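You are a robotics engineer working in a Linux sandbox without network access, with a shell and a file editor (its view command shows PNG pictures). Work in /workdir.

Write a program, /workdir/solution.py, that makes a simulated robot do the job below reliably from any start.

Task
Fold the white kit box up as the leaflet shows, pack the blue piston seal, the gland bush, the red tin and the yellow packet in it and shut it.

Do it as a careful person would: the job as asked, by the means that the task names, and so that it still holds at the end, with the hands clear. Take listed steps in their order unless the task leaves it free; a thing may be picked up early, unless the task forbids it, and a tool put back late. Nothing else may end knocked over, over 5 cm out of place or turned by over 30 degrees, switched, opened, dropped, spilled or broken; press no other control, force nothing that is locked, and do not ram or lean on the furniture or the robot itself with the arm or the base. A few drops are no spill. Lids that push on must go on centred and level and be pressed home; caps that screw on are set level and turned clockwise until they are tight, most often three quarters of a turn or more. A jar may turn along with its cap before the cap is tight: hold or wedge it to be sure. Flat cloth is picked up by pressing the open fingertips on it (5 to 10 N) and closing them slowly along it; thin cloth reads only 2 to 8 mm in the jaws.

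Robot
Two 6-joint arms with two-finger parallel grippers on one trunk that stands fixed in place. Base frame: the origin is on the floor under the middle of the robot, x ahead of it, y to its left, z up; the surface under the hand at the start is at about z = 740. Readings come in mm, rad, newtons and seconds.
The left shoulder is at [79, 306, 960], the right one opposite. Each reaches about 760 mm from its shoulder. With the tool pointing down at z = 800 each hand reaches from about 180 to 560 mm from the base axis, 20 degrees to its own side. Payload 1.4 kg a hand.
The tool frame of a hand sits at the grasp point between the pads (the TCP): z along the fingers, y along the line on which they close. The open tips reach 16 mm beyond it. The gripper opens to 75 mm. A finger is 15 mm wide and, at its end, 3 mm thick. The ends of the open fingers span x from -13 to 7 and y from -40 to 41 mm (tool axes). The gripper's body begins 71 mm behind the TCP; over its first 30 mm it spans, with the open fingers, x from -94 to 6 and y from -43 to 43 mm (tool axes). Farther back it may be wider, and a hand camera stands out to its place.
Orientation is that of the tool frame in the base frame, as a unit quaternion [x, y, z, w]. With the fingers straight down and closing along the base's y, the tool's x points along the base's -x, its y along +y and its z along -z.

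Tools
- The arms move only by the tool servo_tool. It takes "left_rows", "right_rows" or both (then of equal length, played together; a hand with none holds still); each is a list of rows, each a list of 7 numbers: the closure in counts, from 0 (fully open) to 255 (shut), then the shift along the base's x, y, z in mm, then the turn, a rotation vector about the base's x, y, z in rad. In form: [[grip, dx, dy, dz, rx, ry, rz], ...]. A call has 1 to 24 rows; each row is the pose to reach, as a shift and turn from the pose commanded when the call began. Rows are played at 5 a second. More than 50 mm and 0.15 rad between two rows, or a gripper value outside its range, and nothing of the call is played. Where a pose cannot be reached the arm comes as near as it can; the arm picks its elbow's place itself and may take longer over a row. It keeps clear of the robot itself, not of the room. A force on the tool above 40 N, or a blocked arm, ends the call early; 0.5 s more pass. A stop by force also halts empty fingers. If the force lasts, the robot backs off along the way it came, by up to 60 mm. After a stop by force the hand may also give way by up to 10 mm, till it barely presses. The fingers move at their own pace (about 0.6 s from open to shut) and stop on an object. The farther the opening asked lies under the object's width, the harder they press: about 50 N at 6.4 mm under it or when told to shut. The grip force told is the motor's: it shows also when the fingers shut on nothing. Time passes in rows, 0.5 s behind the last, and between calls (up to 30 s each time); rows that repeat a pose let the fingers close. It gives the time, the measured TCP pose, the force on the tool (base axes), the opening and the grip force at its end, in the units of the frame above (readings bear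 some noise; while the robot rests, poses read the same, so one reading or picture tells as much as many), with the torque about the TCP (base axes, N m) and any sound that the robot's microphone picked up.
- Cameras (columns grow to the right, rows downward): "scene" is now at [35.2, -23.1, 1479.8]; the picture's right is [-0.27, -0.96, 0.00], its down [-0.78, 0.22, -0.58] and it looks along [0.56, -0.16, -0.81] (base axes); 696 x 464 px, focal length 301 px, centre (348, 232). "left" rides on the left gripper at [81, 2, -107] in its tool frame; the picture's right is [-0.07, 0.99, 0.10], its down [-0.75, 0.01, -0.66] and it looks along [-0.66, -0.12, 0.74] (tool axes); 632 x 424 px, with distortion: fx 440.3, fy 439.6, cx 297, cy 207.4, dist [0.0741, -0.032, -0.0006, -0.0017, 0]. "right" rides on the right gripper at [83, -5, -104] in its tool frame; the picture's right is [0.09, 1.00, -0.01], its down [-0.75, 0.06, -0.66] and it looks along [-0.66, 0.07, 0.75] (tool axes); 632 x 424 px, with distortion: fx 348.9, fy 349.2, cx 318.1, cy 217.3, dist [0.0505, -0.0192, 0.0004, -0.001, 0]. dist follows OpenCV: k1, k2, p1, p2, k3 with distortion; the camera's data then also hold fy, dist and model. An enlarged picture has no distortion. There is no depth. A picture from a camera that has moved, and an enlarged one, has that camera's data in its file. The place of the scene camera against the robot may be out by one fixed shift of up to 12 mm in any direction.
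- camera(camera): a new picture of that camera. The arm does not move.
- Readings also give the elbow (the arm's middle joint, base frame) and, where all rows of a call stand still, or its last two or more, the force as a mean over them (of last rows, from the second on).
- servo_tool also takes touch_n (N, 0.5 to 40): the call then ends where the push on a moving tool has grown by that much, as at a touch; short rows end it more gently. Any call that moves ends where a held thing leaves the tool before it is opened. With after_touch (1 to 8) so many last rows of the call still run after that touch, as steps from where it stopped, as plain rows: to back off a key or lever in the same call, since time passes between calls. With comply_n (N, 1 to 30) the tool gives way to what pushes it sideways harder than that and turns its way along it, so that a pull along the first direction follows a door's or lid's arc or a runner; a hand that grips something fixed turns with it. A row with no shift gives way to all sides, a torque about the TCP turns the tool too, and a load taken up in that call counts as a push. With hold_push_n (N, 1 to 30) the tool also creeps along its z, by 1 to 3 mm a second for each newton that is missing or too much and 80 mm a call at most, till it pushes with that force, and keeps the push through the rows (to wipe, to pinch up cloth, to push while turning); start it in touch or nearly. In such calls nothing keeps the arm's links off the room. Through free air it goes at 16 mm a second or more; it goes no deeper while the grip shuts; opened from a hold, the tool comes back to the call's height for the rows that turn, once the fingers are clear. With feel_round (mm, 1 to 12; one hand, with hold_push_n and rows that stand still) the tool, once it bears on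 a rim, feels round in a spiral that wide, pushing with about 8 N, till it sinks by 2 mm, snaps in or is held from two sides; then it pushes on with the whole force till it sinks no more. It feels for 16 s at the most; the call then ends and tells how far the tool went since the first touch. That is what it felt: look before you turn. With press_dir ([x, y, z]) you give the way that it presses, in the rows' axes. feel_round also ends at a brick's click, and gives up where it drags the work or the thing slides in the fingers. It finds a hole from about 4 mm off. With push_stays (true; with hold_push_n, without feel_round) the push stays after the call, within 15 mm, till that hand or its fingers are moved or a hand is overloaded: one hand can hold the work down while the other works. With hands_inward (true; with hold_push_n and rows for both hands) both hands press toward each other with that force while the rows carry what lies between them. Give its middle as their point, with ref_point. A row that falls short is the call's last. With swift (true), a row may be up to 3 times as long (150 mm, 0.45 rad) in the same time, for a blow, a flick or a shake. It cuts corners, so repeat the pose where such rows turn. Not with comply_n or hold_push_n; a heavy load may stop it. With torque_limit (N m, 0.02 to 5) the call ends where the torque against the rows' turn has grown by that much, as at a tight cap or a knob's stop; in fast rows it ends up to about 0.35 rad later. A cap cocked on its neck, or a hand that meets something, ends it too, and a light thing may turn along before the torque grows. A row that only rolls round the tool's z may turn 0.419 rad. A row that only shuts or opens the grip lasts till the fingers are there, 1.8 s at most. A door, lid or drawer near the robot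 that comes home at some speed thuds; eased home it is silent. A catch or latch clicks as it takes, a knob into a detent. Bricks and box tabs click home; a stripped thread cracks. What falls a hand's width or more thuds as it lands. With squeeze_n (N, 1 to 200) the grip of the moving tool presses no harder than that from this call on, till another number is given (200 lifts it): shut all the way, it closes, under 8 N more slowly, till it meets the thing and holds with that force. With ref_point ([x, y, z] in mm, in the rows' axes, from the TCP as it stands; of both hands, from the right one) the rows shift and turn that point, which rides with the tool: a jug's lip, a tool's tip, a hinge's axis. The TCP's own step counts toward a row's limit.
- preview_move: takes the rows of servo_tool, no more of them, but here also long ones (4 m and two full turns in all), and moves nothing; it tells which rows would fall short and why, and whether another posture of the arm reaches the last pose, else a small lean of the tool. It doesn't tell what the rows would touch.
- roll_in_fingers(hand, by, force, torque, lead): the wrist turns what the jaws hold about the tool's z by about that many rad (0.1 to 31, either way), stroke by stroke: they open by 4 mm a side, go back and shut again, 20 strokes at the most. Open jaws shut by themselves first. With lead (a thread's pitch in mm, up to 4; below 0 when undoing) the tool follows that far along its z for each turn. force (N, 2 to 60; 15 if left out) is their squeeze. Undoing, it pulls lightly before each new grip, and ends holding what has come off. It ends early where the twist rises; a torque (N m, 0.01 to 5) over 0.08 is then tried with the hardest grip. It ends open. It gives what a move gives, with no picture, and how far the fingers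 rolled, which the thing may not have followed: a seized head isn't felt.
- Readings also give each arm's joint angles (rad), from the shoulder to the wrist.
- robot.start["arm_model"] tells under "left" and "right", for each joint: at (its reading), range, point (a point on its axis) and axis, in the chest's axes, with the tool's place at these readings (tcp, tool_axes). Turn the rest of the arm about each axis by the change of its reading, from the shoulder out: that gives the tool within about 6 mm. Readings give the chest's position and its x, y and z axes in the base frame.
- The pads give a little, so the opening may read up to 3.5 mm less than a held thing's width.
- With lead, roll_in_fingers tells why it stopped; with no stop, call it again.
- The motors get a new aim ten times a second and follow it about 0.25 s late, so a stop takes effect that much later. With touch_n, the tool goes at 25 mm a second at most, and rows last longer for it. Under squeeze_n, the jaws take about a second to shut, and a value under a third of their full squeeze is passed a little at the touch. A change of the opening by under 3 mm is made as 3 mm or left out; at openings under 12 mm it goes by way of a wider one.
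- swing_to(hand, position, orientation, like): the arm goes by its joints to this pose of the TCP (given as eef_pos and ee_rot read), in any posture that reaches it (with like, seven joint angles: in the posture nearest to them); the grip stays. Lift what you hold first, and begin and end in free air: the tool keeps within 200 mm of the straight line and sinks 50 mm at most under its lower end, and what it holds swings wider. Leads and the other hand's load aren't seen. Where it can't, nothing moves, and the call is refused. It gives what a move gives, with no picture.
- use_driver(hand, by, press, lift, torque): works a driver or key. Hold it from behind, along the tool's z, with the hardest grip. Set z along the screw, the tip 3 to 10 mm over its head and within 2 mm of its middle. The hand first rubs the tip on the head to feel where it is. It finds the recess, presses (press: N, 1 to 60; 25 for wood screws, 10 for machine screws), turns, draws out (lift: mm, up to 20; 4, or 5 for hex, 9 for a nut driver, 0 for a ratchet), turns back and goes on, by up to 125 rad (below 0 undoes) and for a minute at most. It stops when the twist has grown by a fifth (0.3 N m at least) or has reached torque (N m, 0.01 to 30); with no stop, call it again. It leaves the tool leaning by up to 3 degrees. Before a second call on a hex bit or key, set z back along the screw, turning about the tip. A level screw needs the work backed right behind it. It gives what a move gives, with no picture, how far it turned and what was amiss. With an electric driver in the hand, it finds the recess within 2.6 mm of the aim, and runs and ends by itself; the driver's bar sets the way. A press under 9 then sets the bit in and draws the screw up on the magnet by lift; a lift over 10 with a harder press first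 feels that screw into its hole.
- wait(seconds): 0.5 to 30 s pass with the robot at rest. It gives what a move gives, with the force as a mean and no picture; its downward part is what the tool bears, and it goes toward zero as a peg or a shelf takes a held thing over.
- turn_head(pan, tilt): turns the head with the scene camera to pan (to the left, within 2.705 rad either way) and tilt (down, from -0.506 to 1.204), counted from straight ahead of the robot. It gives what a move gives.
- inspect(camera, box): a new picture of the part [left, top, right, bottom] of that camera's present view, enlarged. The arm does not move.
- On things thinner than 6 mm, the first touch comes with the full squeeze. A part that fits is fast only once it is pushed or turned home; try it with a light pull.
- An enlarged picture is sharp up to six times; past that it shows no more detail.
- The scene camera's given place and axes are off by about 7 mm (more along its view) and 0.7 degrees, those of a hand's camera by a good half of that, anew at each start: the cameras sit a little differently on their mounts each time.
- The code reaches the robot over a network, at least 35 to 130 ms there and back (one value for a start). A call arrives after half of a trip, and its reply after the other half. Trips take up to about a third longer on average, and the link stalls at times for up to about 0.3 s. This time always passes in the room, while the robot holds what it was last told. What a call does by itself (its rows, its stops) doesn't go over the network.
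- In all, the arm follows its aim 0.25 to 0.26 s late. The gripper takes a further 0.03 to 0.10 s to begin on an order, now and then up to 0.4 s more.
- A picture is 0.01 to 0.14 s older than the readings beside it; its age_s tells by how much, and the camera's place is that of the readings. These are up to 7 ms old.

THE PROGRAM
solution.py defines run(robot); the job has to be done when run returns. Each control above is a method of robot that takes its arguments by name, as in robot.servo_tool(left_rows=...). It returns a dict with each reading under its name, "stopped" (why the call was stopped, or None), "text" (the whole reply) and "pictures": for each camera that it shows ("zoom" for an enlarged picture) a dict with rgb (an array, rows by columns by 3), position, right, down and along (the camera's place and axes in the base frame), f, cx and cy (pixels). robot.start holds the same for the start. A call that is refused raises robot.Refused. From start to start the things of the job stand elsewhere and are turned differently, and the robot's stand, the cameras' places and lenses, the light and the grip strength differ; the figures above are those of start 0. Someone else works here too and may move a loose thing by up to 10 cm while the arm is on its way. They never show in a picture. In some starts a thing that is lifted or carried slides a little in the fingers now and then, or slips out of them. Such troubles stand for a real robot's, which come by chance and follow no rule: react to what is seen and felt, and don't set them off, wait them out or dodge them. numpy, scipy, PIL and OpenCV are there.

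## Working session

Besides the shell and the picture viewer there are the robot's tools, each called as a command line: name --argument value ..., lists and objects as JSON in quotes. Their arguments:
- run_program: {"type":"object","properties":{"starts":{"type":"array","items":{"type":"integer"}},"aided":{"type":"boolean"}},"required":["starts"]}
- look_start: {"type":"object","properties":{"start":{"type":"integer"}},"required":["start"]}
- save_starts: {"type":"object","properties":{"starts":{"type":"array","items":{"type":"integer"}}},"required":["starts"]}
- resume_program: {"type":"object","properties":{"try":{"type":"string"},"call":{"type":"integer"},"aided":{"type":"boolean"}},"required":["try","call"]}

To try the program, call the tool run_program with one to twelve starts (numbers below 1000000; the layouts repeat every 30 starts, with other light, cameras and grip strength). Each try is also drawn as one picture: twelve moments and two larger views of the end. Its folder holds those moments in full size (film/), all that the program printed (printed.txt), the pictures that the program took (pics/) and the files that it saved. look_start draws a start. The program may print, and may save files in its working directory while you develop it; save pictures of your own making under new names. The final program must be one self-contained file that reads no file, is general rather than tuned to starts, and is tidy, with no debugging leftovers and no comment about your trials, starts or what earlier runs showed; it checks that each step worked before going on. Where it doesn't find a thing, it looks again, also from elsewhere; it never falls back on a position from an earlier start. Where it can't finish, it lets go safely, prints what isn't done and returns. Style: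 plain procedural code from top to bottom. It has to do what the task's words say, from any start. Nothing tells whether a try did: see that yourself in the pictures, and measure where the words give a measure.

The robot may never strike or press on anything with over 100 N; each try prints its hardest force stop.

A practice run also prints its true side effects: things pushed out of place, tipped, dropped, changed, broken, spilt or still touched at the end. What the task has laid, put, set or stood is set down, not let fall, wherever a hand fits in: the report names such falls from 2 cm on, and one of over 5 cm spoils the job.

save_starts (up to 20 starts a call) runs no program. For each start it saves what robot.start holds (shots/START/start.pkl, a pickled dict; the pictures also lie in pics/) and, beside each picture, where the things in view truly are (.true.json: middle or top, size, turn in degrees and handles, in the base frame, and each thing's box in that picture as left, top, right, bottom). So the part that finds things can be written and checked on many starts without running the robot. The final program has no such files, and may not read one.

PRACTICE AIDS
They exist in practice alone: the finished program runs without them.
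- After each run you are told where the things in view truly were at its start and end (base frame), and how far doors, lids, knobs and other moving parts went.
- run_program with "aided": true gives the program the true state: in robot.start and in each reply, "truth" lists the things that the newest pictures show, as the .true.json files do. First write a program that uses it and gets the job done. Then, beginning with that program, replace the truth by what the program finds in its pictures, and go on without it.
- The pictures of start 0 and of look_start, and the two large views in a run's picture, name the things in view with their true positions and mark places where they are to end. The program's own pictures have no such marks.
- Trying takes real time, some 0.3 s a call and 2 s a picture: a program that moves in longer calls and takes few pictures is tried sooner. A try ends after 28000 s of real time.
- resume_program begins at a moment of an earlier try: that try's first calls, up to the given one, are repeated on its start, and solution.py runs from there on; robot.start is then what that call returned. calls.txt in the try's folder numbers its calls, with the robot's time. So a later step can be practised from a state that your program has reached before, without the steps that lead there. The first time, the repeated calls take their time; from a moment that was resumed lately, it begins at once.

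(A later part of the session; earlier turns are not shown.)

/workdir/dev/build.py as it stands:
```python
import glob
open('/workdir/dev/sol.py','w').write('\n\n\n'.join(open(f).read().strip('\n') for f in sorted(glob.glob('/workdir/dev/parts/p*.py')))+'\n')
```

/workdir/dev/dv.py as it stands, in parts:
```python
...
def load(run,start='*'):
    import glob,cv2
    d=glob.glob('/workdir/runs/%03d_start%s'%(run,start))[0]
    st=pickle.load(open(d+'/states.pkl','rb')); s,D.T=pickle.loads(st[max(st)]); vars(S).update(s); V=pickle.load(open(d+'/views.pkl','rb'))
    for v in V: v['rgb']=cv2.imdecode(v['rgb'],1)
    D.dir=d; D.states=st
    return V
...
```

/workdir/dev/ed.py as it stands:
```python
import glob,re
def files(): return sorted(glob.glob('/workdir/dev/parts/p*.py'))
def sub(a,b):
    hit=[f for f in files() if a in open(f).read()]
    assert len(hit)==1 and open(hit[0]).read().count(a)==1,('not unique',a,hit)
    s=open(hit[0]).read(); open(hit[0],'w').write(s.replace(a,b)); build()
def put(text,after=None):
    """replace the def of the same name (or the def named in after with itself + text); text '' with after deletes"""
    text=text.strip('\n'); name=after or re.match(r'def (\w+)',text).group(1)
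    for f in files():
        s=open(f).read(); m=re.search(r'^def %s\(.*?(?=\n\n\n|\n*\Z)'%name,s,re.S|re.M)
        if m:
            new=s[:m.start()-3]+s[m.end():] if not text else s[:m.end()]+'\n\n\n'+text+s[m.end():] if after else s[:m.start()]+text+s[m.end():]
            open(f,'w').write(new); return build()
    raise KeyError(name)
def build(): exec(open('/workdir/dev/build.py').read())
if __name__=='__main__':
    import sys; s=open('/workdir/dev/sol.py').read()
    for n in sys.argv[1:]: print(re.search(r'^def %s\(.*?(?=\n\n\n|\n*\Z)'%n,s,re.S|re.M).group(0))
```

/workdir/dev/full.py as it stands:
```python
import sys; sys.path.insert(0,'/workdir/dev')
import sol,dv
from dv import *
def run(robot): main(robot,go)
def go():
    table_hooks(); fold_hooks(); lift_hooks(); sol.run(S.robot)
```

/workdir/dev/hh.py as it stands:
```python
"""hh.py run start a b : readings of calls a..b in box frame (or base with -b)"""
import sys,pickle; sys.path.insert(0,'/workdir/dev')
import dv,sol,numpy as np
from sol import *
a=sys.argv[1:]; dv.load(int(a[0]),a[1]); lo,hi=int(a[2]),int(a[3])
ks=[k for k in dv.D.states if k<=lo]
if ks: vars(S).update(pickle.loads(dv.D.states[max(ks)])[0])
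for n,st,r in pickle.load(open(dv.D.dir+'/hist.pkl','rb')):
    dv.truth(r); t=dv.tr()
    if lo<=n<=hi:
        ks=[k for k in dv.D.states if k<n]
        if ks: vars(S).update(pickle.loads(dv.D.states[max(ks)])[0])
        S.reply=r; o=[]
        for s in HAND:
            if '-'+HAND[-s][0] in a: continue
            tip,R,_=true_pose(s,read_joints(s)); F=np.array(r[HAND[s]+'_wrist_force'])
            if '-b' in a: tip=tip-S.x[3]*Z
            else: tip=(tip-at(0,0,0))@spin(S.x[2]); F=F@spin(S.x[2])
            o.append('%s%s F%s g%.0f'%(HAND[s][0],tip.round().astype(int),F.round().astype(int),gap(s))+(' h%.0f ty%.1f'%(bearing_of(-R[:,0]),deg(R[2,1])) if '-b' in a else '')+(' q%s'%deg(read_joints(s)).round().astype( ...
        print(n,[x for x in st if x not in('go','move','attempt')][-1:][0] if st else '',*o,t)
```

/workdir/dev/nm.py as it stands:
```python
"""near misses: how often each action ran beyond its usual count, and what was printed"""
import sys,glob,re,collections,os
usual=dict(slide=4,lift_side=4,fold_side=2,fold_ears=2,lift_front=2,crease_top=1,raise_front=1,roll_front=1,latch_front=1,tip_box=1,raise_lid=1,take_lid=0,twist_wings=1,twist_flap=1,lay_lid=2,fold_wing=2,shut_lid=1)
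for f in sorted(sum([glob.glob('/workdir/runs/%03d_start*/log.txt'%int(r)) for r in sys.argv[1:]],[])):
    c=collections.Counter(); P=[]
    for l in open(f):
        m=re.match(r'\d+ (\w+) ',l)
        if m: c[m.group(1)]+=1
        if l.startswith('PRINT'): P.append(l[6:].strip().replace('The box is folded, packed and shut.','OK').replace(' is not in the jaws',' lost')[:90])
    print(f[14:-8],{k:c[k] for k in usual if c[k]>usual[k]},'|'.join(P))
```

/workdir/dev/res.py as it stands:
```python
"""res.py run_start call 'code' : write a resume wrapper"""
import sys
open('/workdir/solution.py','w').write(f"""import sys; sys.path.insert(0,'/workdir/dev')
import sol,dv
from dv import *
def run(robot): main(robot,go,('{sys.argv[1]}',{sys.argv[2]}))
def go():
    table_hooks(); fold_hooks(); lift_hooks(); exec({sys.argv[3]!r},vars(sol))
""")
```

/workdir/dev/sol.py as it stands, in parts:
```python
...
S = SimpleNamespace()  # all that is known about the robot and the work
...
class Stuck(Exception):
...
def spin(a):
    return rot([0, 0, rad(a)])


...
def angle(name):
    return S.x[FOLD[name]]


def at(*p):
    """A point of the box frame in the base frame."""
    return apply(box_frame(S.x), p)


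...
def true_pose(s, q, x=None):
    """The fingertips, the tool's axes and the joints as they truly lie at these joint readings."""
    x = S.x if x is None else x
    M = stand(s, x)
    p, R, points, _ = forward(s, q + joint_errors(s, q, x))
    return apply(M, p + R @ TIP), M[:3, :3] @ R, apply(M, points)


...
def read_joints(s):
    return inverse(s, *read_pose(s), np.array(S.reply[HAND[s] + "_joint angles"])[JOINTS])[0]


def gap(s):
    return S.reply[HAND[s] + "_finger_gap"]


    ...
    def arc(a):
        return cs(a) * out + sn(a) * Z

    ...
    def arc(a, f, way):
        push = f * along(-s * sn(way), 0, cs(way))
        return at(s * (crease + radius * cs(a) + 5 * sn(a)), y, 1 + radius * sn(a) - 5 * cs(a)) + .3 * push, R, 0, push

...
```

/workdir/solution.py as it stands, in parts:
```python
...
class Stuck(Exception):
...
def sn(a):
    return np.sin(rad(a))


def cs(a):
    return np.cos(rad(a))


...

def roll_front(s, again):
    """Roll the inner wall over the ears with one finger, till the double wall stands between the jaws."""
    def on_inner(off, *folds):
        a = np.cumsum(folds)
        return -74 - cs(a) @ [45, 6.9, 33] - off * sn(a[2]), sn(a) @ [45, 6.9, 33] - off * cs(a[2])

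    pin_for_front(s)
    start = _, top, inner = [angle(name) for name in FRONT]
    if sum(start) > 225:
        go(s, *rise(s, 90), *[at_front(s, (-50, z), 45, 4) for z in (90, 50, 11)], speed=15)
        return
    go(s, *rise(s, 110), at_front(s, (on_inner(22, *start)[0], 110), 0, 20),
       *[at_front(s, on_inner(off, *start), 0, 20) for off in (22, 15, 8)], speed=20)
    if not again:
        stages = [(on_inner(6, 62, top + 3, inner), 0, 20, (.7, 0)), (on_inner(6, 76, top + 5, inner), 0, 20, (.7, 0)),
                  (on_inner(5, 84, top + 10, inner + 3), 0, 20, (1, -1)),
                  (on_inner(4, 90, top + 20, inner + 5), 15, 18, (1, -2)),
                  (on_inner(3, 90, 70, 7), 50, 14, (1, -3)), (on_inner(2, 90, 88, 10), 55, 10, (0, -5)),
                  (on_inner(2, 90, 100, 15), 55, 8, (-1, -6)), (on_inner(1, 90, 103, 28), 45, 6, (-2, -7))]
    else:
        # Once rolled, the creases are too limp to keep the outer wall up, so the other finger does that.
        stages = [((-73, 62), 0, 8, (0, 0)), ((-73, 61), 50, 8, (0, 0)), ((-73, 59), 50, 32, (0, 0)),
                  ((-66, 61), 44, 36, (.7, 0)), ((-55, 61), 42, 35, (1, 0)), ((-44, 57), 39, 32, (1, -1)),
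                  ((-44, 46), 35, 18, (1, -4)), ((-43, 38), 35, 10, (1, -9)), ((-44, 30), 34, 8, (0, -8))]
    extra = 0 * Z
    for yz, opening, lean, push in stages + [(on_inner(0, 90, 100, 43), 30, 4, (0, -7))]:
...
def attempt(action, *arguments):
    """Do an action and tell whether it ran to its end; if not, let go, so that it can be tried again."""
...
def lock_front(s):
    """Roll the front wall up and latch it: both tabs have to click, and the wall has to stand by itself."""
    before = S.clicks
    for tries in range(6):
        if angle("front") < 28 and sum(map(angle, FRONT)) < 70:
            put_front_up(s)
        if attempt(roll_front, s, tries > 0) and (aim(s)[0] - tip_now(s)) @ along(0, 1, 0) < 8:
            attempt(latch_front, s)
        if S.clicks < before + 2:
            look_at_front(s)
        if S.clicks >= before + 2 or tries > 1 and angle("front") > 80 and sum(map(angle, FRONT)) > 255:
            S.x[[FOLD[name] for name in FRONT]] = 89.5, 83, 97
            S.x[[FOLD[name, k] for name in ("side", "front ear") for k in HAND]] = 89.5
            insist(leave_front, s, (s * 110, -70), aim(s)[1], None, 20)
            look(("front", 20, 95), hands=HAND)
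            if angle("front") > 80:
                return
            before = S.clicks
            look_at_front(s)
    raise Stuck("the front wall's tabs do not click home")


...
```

```bash
cd /workdir; cmp solution.py dev/sol.py && echo same; grep -n -B3 -A3 "roll_front" runs/121_start216/log.txt | cut -c1-230
```

```text
same
54-539 look t456 0.84 [-6.8 -0.1 -0.3] F0/0 T30/32
55-542 look t462 0.75 [-6.9  0.1 -0.4]
56-554 look t476 0.71 [-7.  -0.3  0.7] F41/41 T30/30
57:574 roll_front t492 [439, 4, -96, 0] L90 R89 LF87 RF90 LB89 RB90 F52 T34 | l e[-18 -24  -8] F[ 2  4 -6] g34
58-580 look t495 0.74 [-7.1 -1.2  0.7] F48/49 T33/29 I-3/1
59:602 roll_front t514 [439, 1, -96, 0] L92 R92 LF103 RF104 F91 T75 I41 | l e[ 0  2 22] F[  4   5 -24] g31
60-630 look t538 0.73 [-7.6 -0.4 -0.2] F50/52 T70/52 I32/47
61-633 look t546 0.74 [-6.2 -0.9 -0.5] T70/52 I32/47
62:655 roll_front t561 [431, 7, -95, 0] LF90 RF90 F88 T85 I72 | l e[-7 -4 -5] F[ 0 -1 -2] g32
63-STOP 659 stopped in row 2 (left hand): the held thing left the tool; the commanded pose is now the measured one
64-687 look t587 0.81 [-7.1  0.2  0.7] F89/89 T92/85 I69/94
65-690 look t595 0.76 [-6.9 -0.1  0.5] T91/85 I69/94
66:692 roll_front t599 [431, 7, -96, 0] I94 | l e[-2 -2  0] F[ 0  0 -1] g45
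67-720 look t623 0.79 [-7.1  0.1  0.4] F89/89 T94/86 I95/93
68-725 look t629 0.76 [-6.9  0.2  0.4] F88/89
69-731 tip_box t638 [351, 5, -90, 13] T86 | l e[-4 -7 -3] F[ 1  2 -5] g9
```

```bash
cd /workdir && python3 dev/hh.py 121 216 554 602 -l | cut -c1-170; echo; python3 dev/hh.py 125 182 1 2000 -l | grep roll_front | cut -c1-170
```

```text
556 roll_front l[ -45 -130   64] F[-1 -1  0] g0 [440, 4, -97, 0] 
558 roll_front l[ -46 -100   78] F[-1 -2  1] g0 [440, 4, -97, 0] F59 T33
560 roll_front l[-45 -78  81] F[-2 -4  0] g0 [440, 4, -97, 0] F72 T38
562 roll_front l[-45 -61  78] F[-1 -3  1] g0 [440, 4, -97, 0] F82 T44 I3
564 roll_front l[-46 -50  69] F[-1 -3  2] g15 [440, 4, -97, 0] F90 T53 I5
566 roll_front l[-45 -51  56] F[-1 -3  3] g50 [440, 4, -97, 0] T67 I9
568 roll_front l[-55 -76  24] F[0 0 0] g56 [440, 4, -97, 0] F50 T34 I0
570 roll_front l[-60 -85  14] F[ 0 -1  1] g56 [440, 4, -97, 0] 
572 roll_front l[-63 -92   6] F[-2 -2  2] g45 [440, 4, -97, 0] LF89
574 roll_front l[-63 -86   6] F[ 1 -3  7] g34 [439, 4, -96, 0] F52
576 look_at_front l[-136 -116   79] F[ 0  2 -1] g75 [439, 1, -96, 0] RF90 LB89 F49 T29
582 roll_front l[ -45 -121   70] F[-1 -2  0] g0 [439, 1, -96, 0] 
584 roll_front l[-45 -82  61] F[-1 -5  2] g0 [439, 1, -96, 0] F76 T37
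586 roll_front l[ -45 -100   58] F[0 1 0] g50 [439, 1, -96, 0] F85
588 roll_front l[-45 -93  46] F[ 0 -1  4] g50 [439, 1, -96, 0] F89
590 roll_front l[-47 -87  45] F[-1 -2  5] g44 [439, 1, -96, 0] T45
592 roll_front l[-48 -83  43] F[ -3 -11   6] g44 [439, 1, -96, 0] L89 LF106 RF106 F91 T61 I2
594 roll_front l[-46 -58  46] F[-1 -5  2] g40 [439, 1, -96, 0] T73 I7
596 roll_front l[-45 -59  42] F[-2 -6  9] g35 [439, 1, -96, 0] T83 I11
598 roll_front l[-45 -60  41] F[-2 -8 19] g34 [439, 1, -96, 0] I16
600 roll_front l[-45 -60  37] F[-1 -8 20] g34 [439, 1, -96, 0] L92 R92 I22
602 roll_front l[-44 -60  35] F[-3 -7 25] g31 [439, 1, -96, 0] LF103 RF104 T75 I41

365 roll_front l[ -45 -131   62] F[ 0 -2  1] g0 [451, 1, -98, 0] 
367 roll_front l[ -46 -101   78] F[-2 -3 -1] g0 [451, 1, -98, 0] F60
369 roll_front l[-46 -81  81] F[ 0 -4 -1] g0 [451, 1, -98, 0] F74 T25
371 roll_front l[-46 -62  79] F[-1 -4  0] g0 [451, 1, -98, 0] F85 T30 I7
373 roll_front l[-47 -54  70] F[-1 -2  2] g15 [451, 1, -98, 0] F91 T42 I12
375 roll_front l[-46 -56  52] F[ 0 -2  3] g50 [451, 1, -98, 0] T64 I17
377 roll_front l[-46 -58  35] F[-1  0  4] g55 [451, 1, -98, 0] T89
379 roll_front l[-46 -63  27] F[0 0 5] g55 [451, 1, -98, 0] LF90 F89 T98 I21
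381 roll_front l[-48 -71  14] F[1 1 3] g45 [451, 1, -98, 0] I51
383 roll_front l[-50 -61   9] F[ 1 -1  3] g30 [451, 1, -98, 0] I55
```

```bash
cd /workdir && grep -n "def truth" -A22 dev/dv.py | cut -c1-220 | head -50; cat > dev/rl.py <<'E'
import sys,pickle,glob,os; sys.path.insert(0,'/workdir/dev')
import dv,sol,numpy as np
from sol import *
A=[]
for d in sorted(sum([glob.glob('/workdir/runs/%03d_start*'%int(r)) for r in sys.argv[1:]],[])):
    if not os.path.exists(d+'/hist.pkl'): continue
    st=pickle.load(open(d+'/states.pkl','rb')); H=[h for h in pickle.load(open(d+'/hist.pkl','rb')) if 'roll_front' in h[1] and 'pin' not in h[1]][:10]
    if len(H)<10: continue
    vars(S).update(pickle.loads(st[max(k for k in st if k<H[0][0])])[0]); o=[]
    for n,_,r in H[3:]:
        S.reply=r; tip,R,_=true_pose(-1,read_joints(-1)); p=(tip+R[:,1]*gap(-1)/2-at(0,0,0))@spin(S.x[2]); o.append(p[1:])
    A.append(o); print(d[14:],'T%d'%angle('top'),' '.join('%d,%d'%tuple(p) for p in o))
print(np.median(A,0).round().tolist())
E
timeout 400 python3 dev/rl.py 92 96 121 123 125
```

```text
11:def truth(r):
12-    for t in r.get('truth',[]): k=t['name'].replace('white kit box','').strip(); D.T[k]=t; D.fresh[k]=D.n
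13-def dump(): return pickle.dumps(({k:(light(v) if k=='overview' else v) for k,v in vars(S).items() if k!='robot'},D.T))
14-def light(v): return {k:x for k,x in v.items() if k!='channels' and not isinstance(k,tuple)}
15-class Rob:
16-    def __init__(s,r): s.r=r; s.start=r.start; s.Refused=getattr(r,'Refused',Exception)
17-    def __getattr__(s,name):
18-        def f(**k):
19-            D.n+=1; r=getattr(s.r,name)(**k); truth(r)
20-            if r['stopped']: log('STOP',D.n,r['stopped'][:110])
21-            if 'left_eef_pos' not in r and 'heard' in r['text']: log('HEARD',D.n,name)
22-            if name=='preview_move':
23-                if 'every row' not in r['text']: log('SHORT',D.n,[x.name for x in traceback.extract_stack() if x.filename.endswith('sol.py') and x.name not in('go','move','call')][-1:],r['text'][0],r['text'].split('('
24-            elif name not in('camera','inspect'):
25-                D.hist.append((D.n,[x.name for x in traceback.extract_stack() if x.filename.endswith(('sol.py','solution.py'))][1:-2],{a:b for a,b in r.items() if a not in('pictures','text')}))
26-                for l in r['text'].split('\n'):
27-                    if l and not l.startswith(('stopped','t:','left_','right_','chest','head','left joints allow','stops so far','right joints allow')): log('NOTE',D.n,l[:160])
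28-            return r
29-        return f
30-def tr():
31-    if '' not in D.T: return ''
32-    b=D.T['']; return '%s %s'%([int(round(x)) for x in b['centre'][:2]+[b['yaw'],b['tilt']]],' '.join('%s%d'%(a,round(D.T[k]['now'])) for k,a in AB.items() if k in D.T and abs(D.T[k]['now']-D.last.get(k,0))>1.5 and no
33-def show(tag,hs=()):
092_start52 T28 -60,78 -44,72 -29,60 -30,41 -35,28 -50,14 -47,10
092_start53 T26 -61,79 -47,72 -32,58 -32,40 -36,29 -49,15 -47,10
092_start54 T25 -62,80 -46,74 -30,60 -30,37 -35,29 -48,16 -51,8
092_start56 T29 -60,79 -45,71 -31,60 -29,39 -36,27 -47,15 -47,12
092_start57 T22 -64,80 -49,74 -32,59 -30,39 -37,29 -48,16 -47,10
092_start58 T27 -62,77 -45,70 -31,59 -30,39 -34,30 -47,14 -45,10
092_start59 T30 -61,79 -42,70 -27,60 -30,38 -33,32 -50,13 -46,9
092_start63 T31 -58,79 -41,71 -28,63 -27,41 -33,31 -51,7 -45,5
092_start69 T31 -60,78 -41,70 -28,60 -30,39 -33,30 -48,15 -48,11
092_start73 T26 -62,78 -46,71 -31,59 -30,39 -35,30 -50,15 -47,12
092_start74 T24 -63,81 -47,74 -31,60 -31,38 -36,29 -51,14 -48,10
092_start78 T29 -60,77 -44,70 -29,59 -29,39 -33,30 -49,14 -47,8
096_start61 T28 -61,78 -45,72 -30,61 -29,39 -35,29 -46,16 -47,14
096_start62 T23 -64,80 -47,73 -32,60 -30,38 -34,30 -47,16 -48,10
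096_start64 T27 -62,79 -44,72 -28,61 -30,37 -34,29 -47,16 -46,11
096_start65 T26 -64,79 -44,73 -28,62 -27,41 -32,33 -48,13 -46,13
096_start67 T29 -62,78 -44,71 -28,61 -29,39 -34,29 -48,16 -47,12
096_start68 T33 -58,77 -41,69 -28,61 -30,39 -34,30 -50,10 -46,5
096_start70 T27 -63,78 -45,72 -29,60 -29,39 -34,29 -48,15 -47,12
096_start71 T27 -61,79 -44,71 -29,62 -29,37 -33,30 -50,12 -47,8
096_start72 T27 -61,79 -47,72 -30,58 -29,38 -36,29 -47,15 -49,8
096_start75 T24 -64,80 -47,74 -30,61 -30,37 -34,29 -48,17 -46,12
096_start79 T27 -61,79 -44,73 -28,62 -28,36 -33,29 -49,14 -47,8
096_start85 T29 -60,78 -45,71 -29,60 -31,37 -35,30 -49,14 -46,12
121_start156 T30 -60,78 -43,71 -28,62 -31,38 -34,31 -51,10 -49,9
121_start177 T23 -64,81 -48,74 -31,60 -31,38 -37,28 -49,15 -47,10
121_start183 T30 -59,79 -39,72 -27,62 -29,36 -32,31 -50,8 -47,8
121_start186 T28 -59,79 -45,71 -30,60 -30,38 -36,30 -49,14 -49,8
121_start216 T30 -60,77 -42,70 -27,62 -48,26 -57,15 -69,5 -69,5
123_start164 T33 -57,77 -40,69 -28,61 -31,40 -35,30 -52,10 -48,10
123_start172 T21 -65,80 -50,75 -30,59 -29,39 -34,30 -47,15 -46,10
125_start170 T21 -66,81 -49,75 -30,60 -29,38 -34,29 -49,14 -47,7
125_start173 T29 -60,78 -45,70 -31,61 -31,39 -37,28 -49,16 -47,10
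125_start174 T34 -57,76 -41,69 -28,59 -32,40 -36,29 -50,14 -47,11
125_start175 T29 -59,79 -42,71 -27,61 -29,38 -36,27 -50,10 -48,10
125_start176 T29 -60,78 -43,71 -29,61 -28,38 -33,29 -46,16 -46,12
125_start178 T27 -62,79 -48,72 -31,60 -30,38 -37,26 -46,17 -46,14
125_start179 T32 -58,79 -40,70 -27,62 -31,39 -35,29 -50,10 -47,11
125_start180 T27 -61,79 -45,72 -30,61 -30,37 -33,30 -48,16 -47,12
125_start181 T28 -62,80 -43,73 -27,61 -29,38 -33,27 -49,13 -46,10
125_start182 T26 -62,79 -47,72 -31,58 -30,39 -35,30 -48,15 -46,10
[[-62.0, 79.0], [-45.0, 72.0], [-30.0, 61.0], [-30.0, 39.0], [-35.0, 30.0], [-49.0, 15.0], [-48.0, 11.0]]
```

```bash
cd /workdir/dev && cat > /tmp/e3.py <<'E'
from ed import *
sub("def roll_front(s, again):","def roll_front(s, tries):")
sub("""        a = np.cumsum(folds)
        return -74 - cs(a) @ [45, 6.9, 33] - off * sn(a[2]), sn(a) @ [45, 6.9, 33] - off * cs(a[2])
""","""        a, lengths = np.cumsum(folds), [45, 6.9, 33 if limp else 33 - 3 * tries]
        return -74 - cs(a) @ lengths - off * sn(a[2]), sn(a) @ lengths - off * cs(a[2])
""")
sub("""    if sum(start) > 225:
""","""    limp = tries > 1 or tries > 0 and top + inner > 42
    if sum(start) > 225:
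""")
sub("    if not again:\n","    if not limp:\n")
sub("(on_inner(3, 90, 70, 7), 50, 14, (1, -3))","(on_inner(3, 90, 70, 7), 50, 14, (0, -3.5))")
sub("attempt(roll_front, s, tries > 0)","attempt(roll_front, s, tries)")
E
PYTHONPATH=. python3 /tmp/e3.py; cd ..; python3 dev/res.py 121_start216 554 'lock_front(-1)'
```

```text
(no output)
```

resume_program --try "121_start216" --call 554 --aided true

```text
start 216: the program ran to its end; ended at 514 s after 46 calls; force stops 0; side effects: none; picture: runs/126_start216/film.png
truly, at the start (base frame, mm): white kit box middle [310.0, 225.0, 746.0], turned -68.0 degrees; blue piston seal middle [187.0, 499.0, 752.0], turned 3.0 degrees; white kit box inside top [312.0, 225.0, 747.0], turned -68.0 degrees; gland bush middle [292.0, 428.0, 753.0], turned -78.0 degrees; red tin middle [342.0, -154.0, 753.0], turned 55.0 degrees; yellow packet middle [426.0, -30.0, 753.0], turned 45.0 degrees; white kit box right front ear middle [258.0, 87.0, 746.0], turned to -0.0 degrees (shut 90.0, open 0.0); white kit box right side middle [350.0, 123.0, 746.0], turned to 0.0 degrees (shut 90.0, open 0.0); white kit box front wall middle [220.0, 189.0, 746.0], turned to -0.0 degrees (shut 90.0, open 0.0); white kit box wall top middle [196.0, 180.0, 746.0], turned to -0.0 degrees (shut 90.0, open 0.0); white kit box inner wall middle [172.0, 170.0, 746.0], turned to 0.0 degrees (shut 90.0, open 0.0); white kit box left side middle [270.0, 326.0, 746.0], turned to 0.0 degrees (shut 90.0, open 0.0); white kit box left front ear middle [178.0, 290.0, 746.0], turned to -0.0 degrees (shut 90.0, open 0.0); white kit box left back ear middle [359.0, 361.0, 746.0], turned to 0.0 degrees (shut 90.0, open 0.0); white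 kit box right back ear middle [439.0, 159.0, 746.0], turned to 0.0 degrees (shut 90.0, open 0.0); white kit box back wall middle [400.0, 260.0, 746.0], turned to -0.0 degrees (shut 90.0, open 0.0)
truly, at the end (base frame, mm): white kit box middle [439.0, 7.0, 746.0], turned -97.0 degrees; white kit box inside top [441.0, 6.0, 747.0], turned -97.0 degrees; gland bush middle [292.0, 428.0, 753.0], turned -78.0 degrees; red tin middle [397.0, -218.0, 753.0], turned 69.0 degrees; yellow packet middle [454.0, -295.0, 753.0], turned 30.0 degrees; white kit box left front ear middle [375.0, 72.0, 768.0], turned to 89.6 degrees (shut 90.0, open 0.0); white kit box left side middle [449.0, 92.0, 768.0], turned to 90.9 degrees (shut 90.0, open 0.0); white kit box wall top middle [368.0, 15.0, 791.0], turned to 85.5 degrees (shut 90.0, open 0.0); white kit box inner wall middle [372.0, 14.0, 769.0], turned to 93.5 degrees (shut 90.0, open 0.0); white kit box front wall middle [365.0, 15.0, 768.0], turned to 89.4 degrees (shut 90.0, open 0.0); white kit box right side middle [429.0, -79.0, 768.0], turned to 90.0 degrees (shut 90.0, open 0.0); white kit box left back ear middle [516.0, 59.0, 768.0], turned to 89.3 degrees (shut 90.0, open 0.0); white kit box right front ear middle [362.0, -43.0, 768.0], turned to 89.6 degrees (shut 90.0, open 0.0); white kit box right back ear middle [502.0, -62.0, 768.0], turned to 89.8 degrees (shut 90.0, open 0.0); white kit box back wall middle [535.0, -5.0, 746.0], turned to -0.1 degrees (shut 90.0, open 0.0); white kit box right lid wing middle [617.0, -114.0, 746.0], turned to 0.0 degrees (shut 90.0, open 0.0)
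truly, parts that move: white kit box right front ear turns from 90 (shut) to 0 (open) degrees: -0 at the start, -78.1 to 172 on the way, 89.6 at the end; white kit box right side turns from 90 (shut) to 0 (open) degrees: 0 at the start, 0 to 160.8 on the way, 90 at the end; white kit box front wall turns from 90 (shut) to 0 (open) degrees: -0 at the start, -0 to 90.5 on the way, 89.4 at the end; white kit box wall top turns from 90 (shut) to 0 (open) degrees: -0 at the start, -0 to 97.8 on the way, 85.5 at the end; white kit box inner wall turns from 90 (shut) to 0 (open) degrees: 0 at the start, -6.9 to 110 on the way, 93.5 at the end; white kit box left side turns from 90 (shut) to 0 (open) degrees: 0 at the start, 0 to 160.7 on the way, 90.9 at the end; white kit box left front ear turns from 90 (shut) to 0 (open) degrees: -0 at the start, -77.5 to 172 on the way, 89.6 at the end; white kit box left back ear turns from 90 (shut) to 0 (open) degrees: 0 at the start, -77.5 to 172 on the way, 89.3 at the end
```

```bash
cd /workdir && cp dev/sol.py solution.py; python3 dev/hh.py 126 216 554 600 -l | cut -c1-140 | head -24; tail -3 runs/126_start216/log.txt | cut -c1-160; python3 dev/ed.py crank; grep -n -B3 -A3 "^STOP.*force" runs/125_start181/log.txt | cut -c1-160
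```

```text
556 roll_front l[ -42 -129   64] F[-1 -3  0] g0 [440, 4, -97, 0] L91 R89 LF90 RF90 LB89 RB90 F41 T30
558 roll_front l[-43 -99  78] F[ 0 -2 -1] g0 [440, 4, -97, 0] F59 T33
560 roll_front l[-43 -78  81] F[ 1 -1  0] g0 [440, 4, -97, 0] F72 T38 I2
562 roll_front l[-44 -60  78] F[-1 -4  1] g0 [440, 4, -97, 0] F83 T42
564 roll_front l[-44 -50  67] F[ 0 -3  1] g15 [440, 4, -97, 0] F90 T54 I6
566 roll_front l[-43 -54  54] F[-1 -1  4] g50 [440, 4, -97, 0] T68 I9
568 roll_front l[-43 -56  34] F[0 0 2] g53 [440, 4, -97, 0] F88 T96
570 roll_front l[-44 -61  26] F[ 0 -1  4] g53 [440, 4, -97, 0] T98 I21
572 roll_front l[-44 -71  15] F[0 1 4] g46 [439, 4, -97, 0] I49
574 roll_front l[-46 -62  12] F[0 0 2] g30 [439, 4, -97, 0] I53
576 latch_front l[-45 -63  12] F[-1 -3  6] g23 [439, 4, -97, 0] T96 I63
578 latch_front l[-44 -66  12] F[-1 -1  8] g18 [439, 4, -97, 0] T83 I82
580 latch_front l[-44 -69  13] F[0 0 1] g14 [439, 5, -97, 0] T70 I107
582 latch_front l[-44 -70  12] F[0 2 2] g11 [439, 5, -97, 0] 
584 latch_front l[-44 -71  12] F[1 4 6] g9 [439, 5, -97, 0] I110
586 latch_front l[-43 -72  11] F[0 1 0] g9 [439, 6, -97, 2] T74 I107
588 latch_front l[-45 -72  10] F[2 2 8] g9 [439, 6, -97, 2] T81 I99
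590 latch_front l[-45 -72  10] F[0 0 5] g9 [439, 6, -97, 1] 
592 latch_front l[-44 -73  11] F[ 1  0 -1] g40 [439, 6, -97, 0] T85 I94
594 park l[-44 -73  11] F[0 0 1] g40 [439, 7, -97, 0] 
595 park l[-44 -73  11] F[0 1 0] g40 [439, 7, -97, 0] 
597 leave_front l[-107  -71   78] F[1 3 0] g40 [439, 7, -97, 0] 
NOTE 588 heard: click, click
600 look t514 0.85 [-7.  -0.5  0.6] F88/89
600 end real63 t514 [439, 7, -97, 0] T86 I94
def crank(s, crease, y, radius, fold, R, force):
    """Push a raised panel round its crease as far as it goes and press it flat, so that it springs back upright."""
    def arc(a, f, way):
        push = f * along(-s * sn(way), 0, cs(way))
        return at(s * (crease + radius * cs(a) + 5 * sn(a)), y, 1 + radius * sn(a) - 5 * cs(a)) + .3 * push, R, 0, push

    needed = 2
    for _ in range(16):
        go(s, arc(fold + 18, needed, fold + 12), speed=6, ramp=4)
        push = push_now(s)
        x, _, z = (tip_now(s) - .3 * push - at(s * crease, y, 1)) @ spin(S.x[2])
        fold = deg(np.arctan2(z, s * x) + 5 / np.hypot(x, z)) % 360
        needed = np.clip(push @ along(-s * sn(fold), 0, cs(fold)), 0, 16)
        if fold > 150:
            break
    go(s, arc(fold + 10, needed + 3, fold + 15), *[arc(170, force, 180)] * 2, ramp=5)
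    go(s, arc(fold, 0, 0), (arc(fold, 0, 0)[0] + along(s * 30, 0, 50), R), speed=15, ramp=8)
55-602 twist_flap t541 [346, -14, -90, 0] B38 Lid4 Fl61 | r e[0 0 0] F[0 0 0] g25
56-604 look t541 0.79 [-0.1 -4.2 -0.5] B39/38 Fl62/?
57-612 look t556 0.91 [-11.9  -3.5  -0.5] B33/33 rock33/33
58:STOP 634 stopped in row 3 (left hand): the force on the tool passed its limit at 40 N (the readings are from after the 
59-PRINT fold_wing: stopped in row 3 (left hand): the force on the tool passed its limit at 40 N (the readings are from after the stop); the commanded pose is n
60-646 look t579 0.89 [-11.5  -3.9  -0.5] LW90/90 rock32/33
61-653 look t592 0.89 [-11.4  -4.   -0.6] B32/33 rock32/33
```

```bash
cd /workdir && python3 dev/hh.py 125 181 612 646 | cut -c1-160; for s in 170 173 174 175 176 178 179 180 182; do python3 dev/hh.py 125 $s 1 2000 | grep " crank " | grep -o "[lr]\[[^]]*\] F\[[^]]*\]" | tr -d '[]lrF' | awk '$2>150{f=sqrt($4^2+$5^2+$6^2); if(f>m){m=f;l=$0}} END{print int(m), l}'; done
```

```text
614 fold_wing l[-107  199   16] F[-1 -2  0] g0 r[ 22 176   1] F[-1 -1 14] g0 [359, -15, -90, 33] 
616 crank l[-95 200  22] F[-1 -2  0] g0 r[ 22 176   1] F[-1 -1 14] g0 [359, -15, -90, 33] LW64
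618 crank l[-91 199  22] F[-1  2 -1] g0 r[ 22 176   1] F[ 0 -1 15] g0 [359, -15, -90, 33] LW70
620 crank l[-88 199  23] F[-3 -1 -1] g0 r[ 22 176   1] F[-1 -1 14] g0 [359, -15, -90, 33] LW78
622 crank l[-86 199  23] F[-3 -2  0] g0 r[ 23 176   1] F[-1  0 15] g0 [359, -15, -90, 33] LW83
624 crank l[-83 198  24] F[-4 -4  0] g0 r[ 23 176   1] F[-1  0 15] g0 [359, -15, -90, 33] LW92
626 crank l[-78 198  23] F[-6 -3  2] g0 r[ 23 176   1] F[-1  0 14] g0 [359, -15, -90, 33] LW104
628 crank l[-74 198  22] F[-5 -3  2] g0 r[ 23 176   1] F[-1 -1 14] g0 [359, -15, -90, 33] LW116
630 crank l[-68 198  17] F[-5 -3  4] g0 r[ 23 176   1] F[-2  0 14] g0 [359, -15, -90, 33] LW136
632 crank l[-64 198  11] F[-4 -3  6] g0 r[ 23 176   1] F[-1 -1 14] g0 [359, -15, -90, 33] LW156
634 crank l[-63 199   9] F[-1  0  3] g0 r[ 18 179   7] F[0 0 0] g0 [359, -15, -90, 33] LW169
636 let_go l[-83 184  36] F[ 1  4 -1] g14 r[ 19 179   6] F[ 0 -1  1] g0 [360, -16, -90, 33] LW103
638 let_go l[-82 184  85] F[ 0 -2 -1] g14 r[ 19 179   6] F[ 1 -1  1] g0 [360, -16, -90, 33] LW90
639 let_go l[-83 186  89] F[ 1  1 -1] g14 r[ 19 179   6] F[-1 -1  1] g0 [360, -16, -90, 33] 
641 let_go l[-83 186  89] F[0 1 0] g14 r[ 39 161  36] F[-1  3 -1] g14 [360, -16, -90, 33] 
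643 let_go l[-83 186  89] F[ 2  0 -2] g14 r[ 41 162  86] F[ 0  0 -1] g14 [360, -16, -90, 33] 
644 let_go l[-83 186  89] F[ 1  0 -1] g14 r[ 38 167  89] F[ 0  1 -1] g14 [360, -16, -90, 33] 
17 -64 198   1 -1  1 17
17  22 177   2  1 -2 17
17  68 197   3  2 -2 17
17 -23 178   1 -2 -4 17
18 -23 177   2 -2 -4 18
18 -64 197   5 -3 -4 18
19 -66 195   4 -4 -4 19
17  67 197   3  3 -2 17
19 -69 198   3 -3 -3 19
```

```bash
cd /workdir/dev && cat > /tmp/e4.py <<'E'
from ed import *
sub("*[arc(170, force, 180)] * 2, ramp=5)","*[arc(170, force, 180)] * 2, speed=3)")
E
PYTHONPATH=. python3 /tmp/e4.py; cd ..; cp dev/sol.py dev/cand_127.py; cp dev/full.py solution.py
```

```text
(no output)
```

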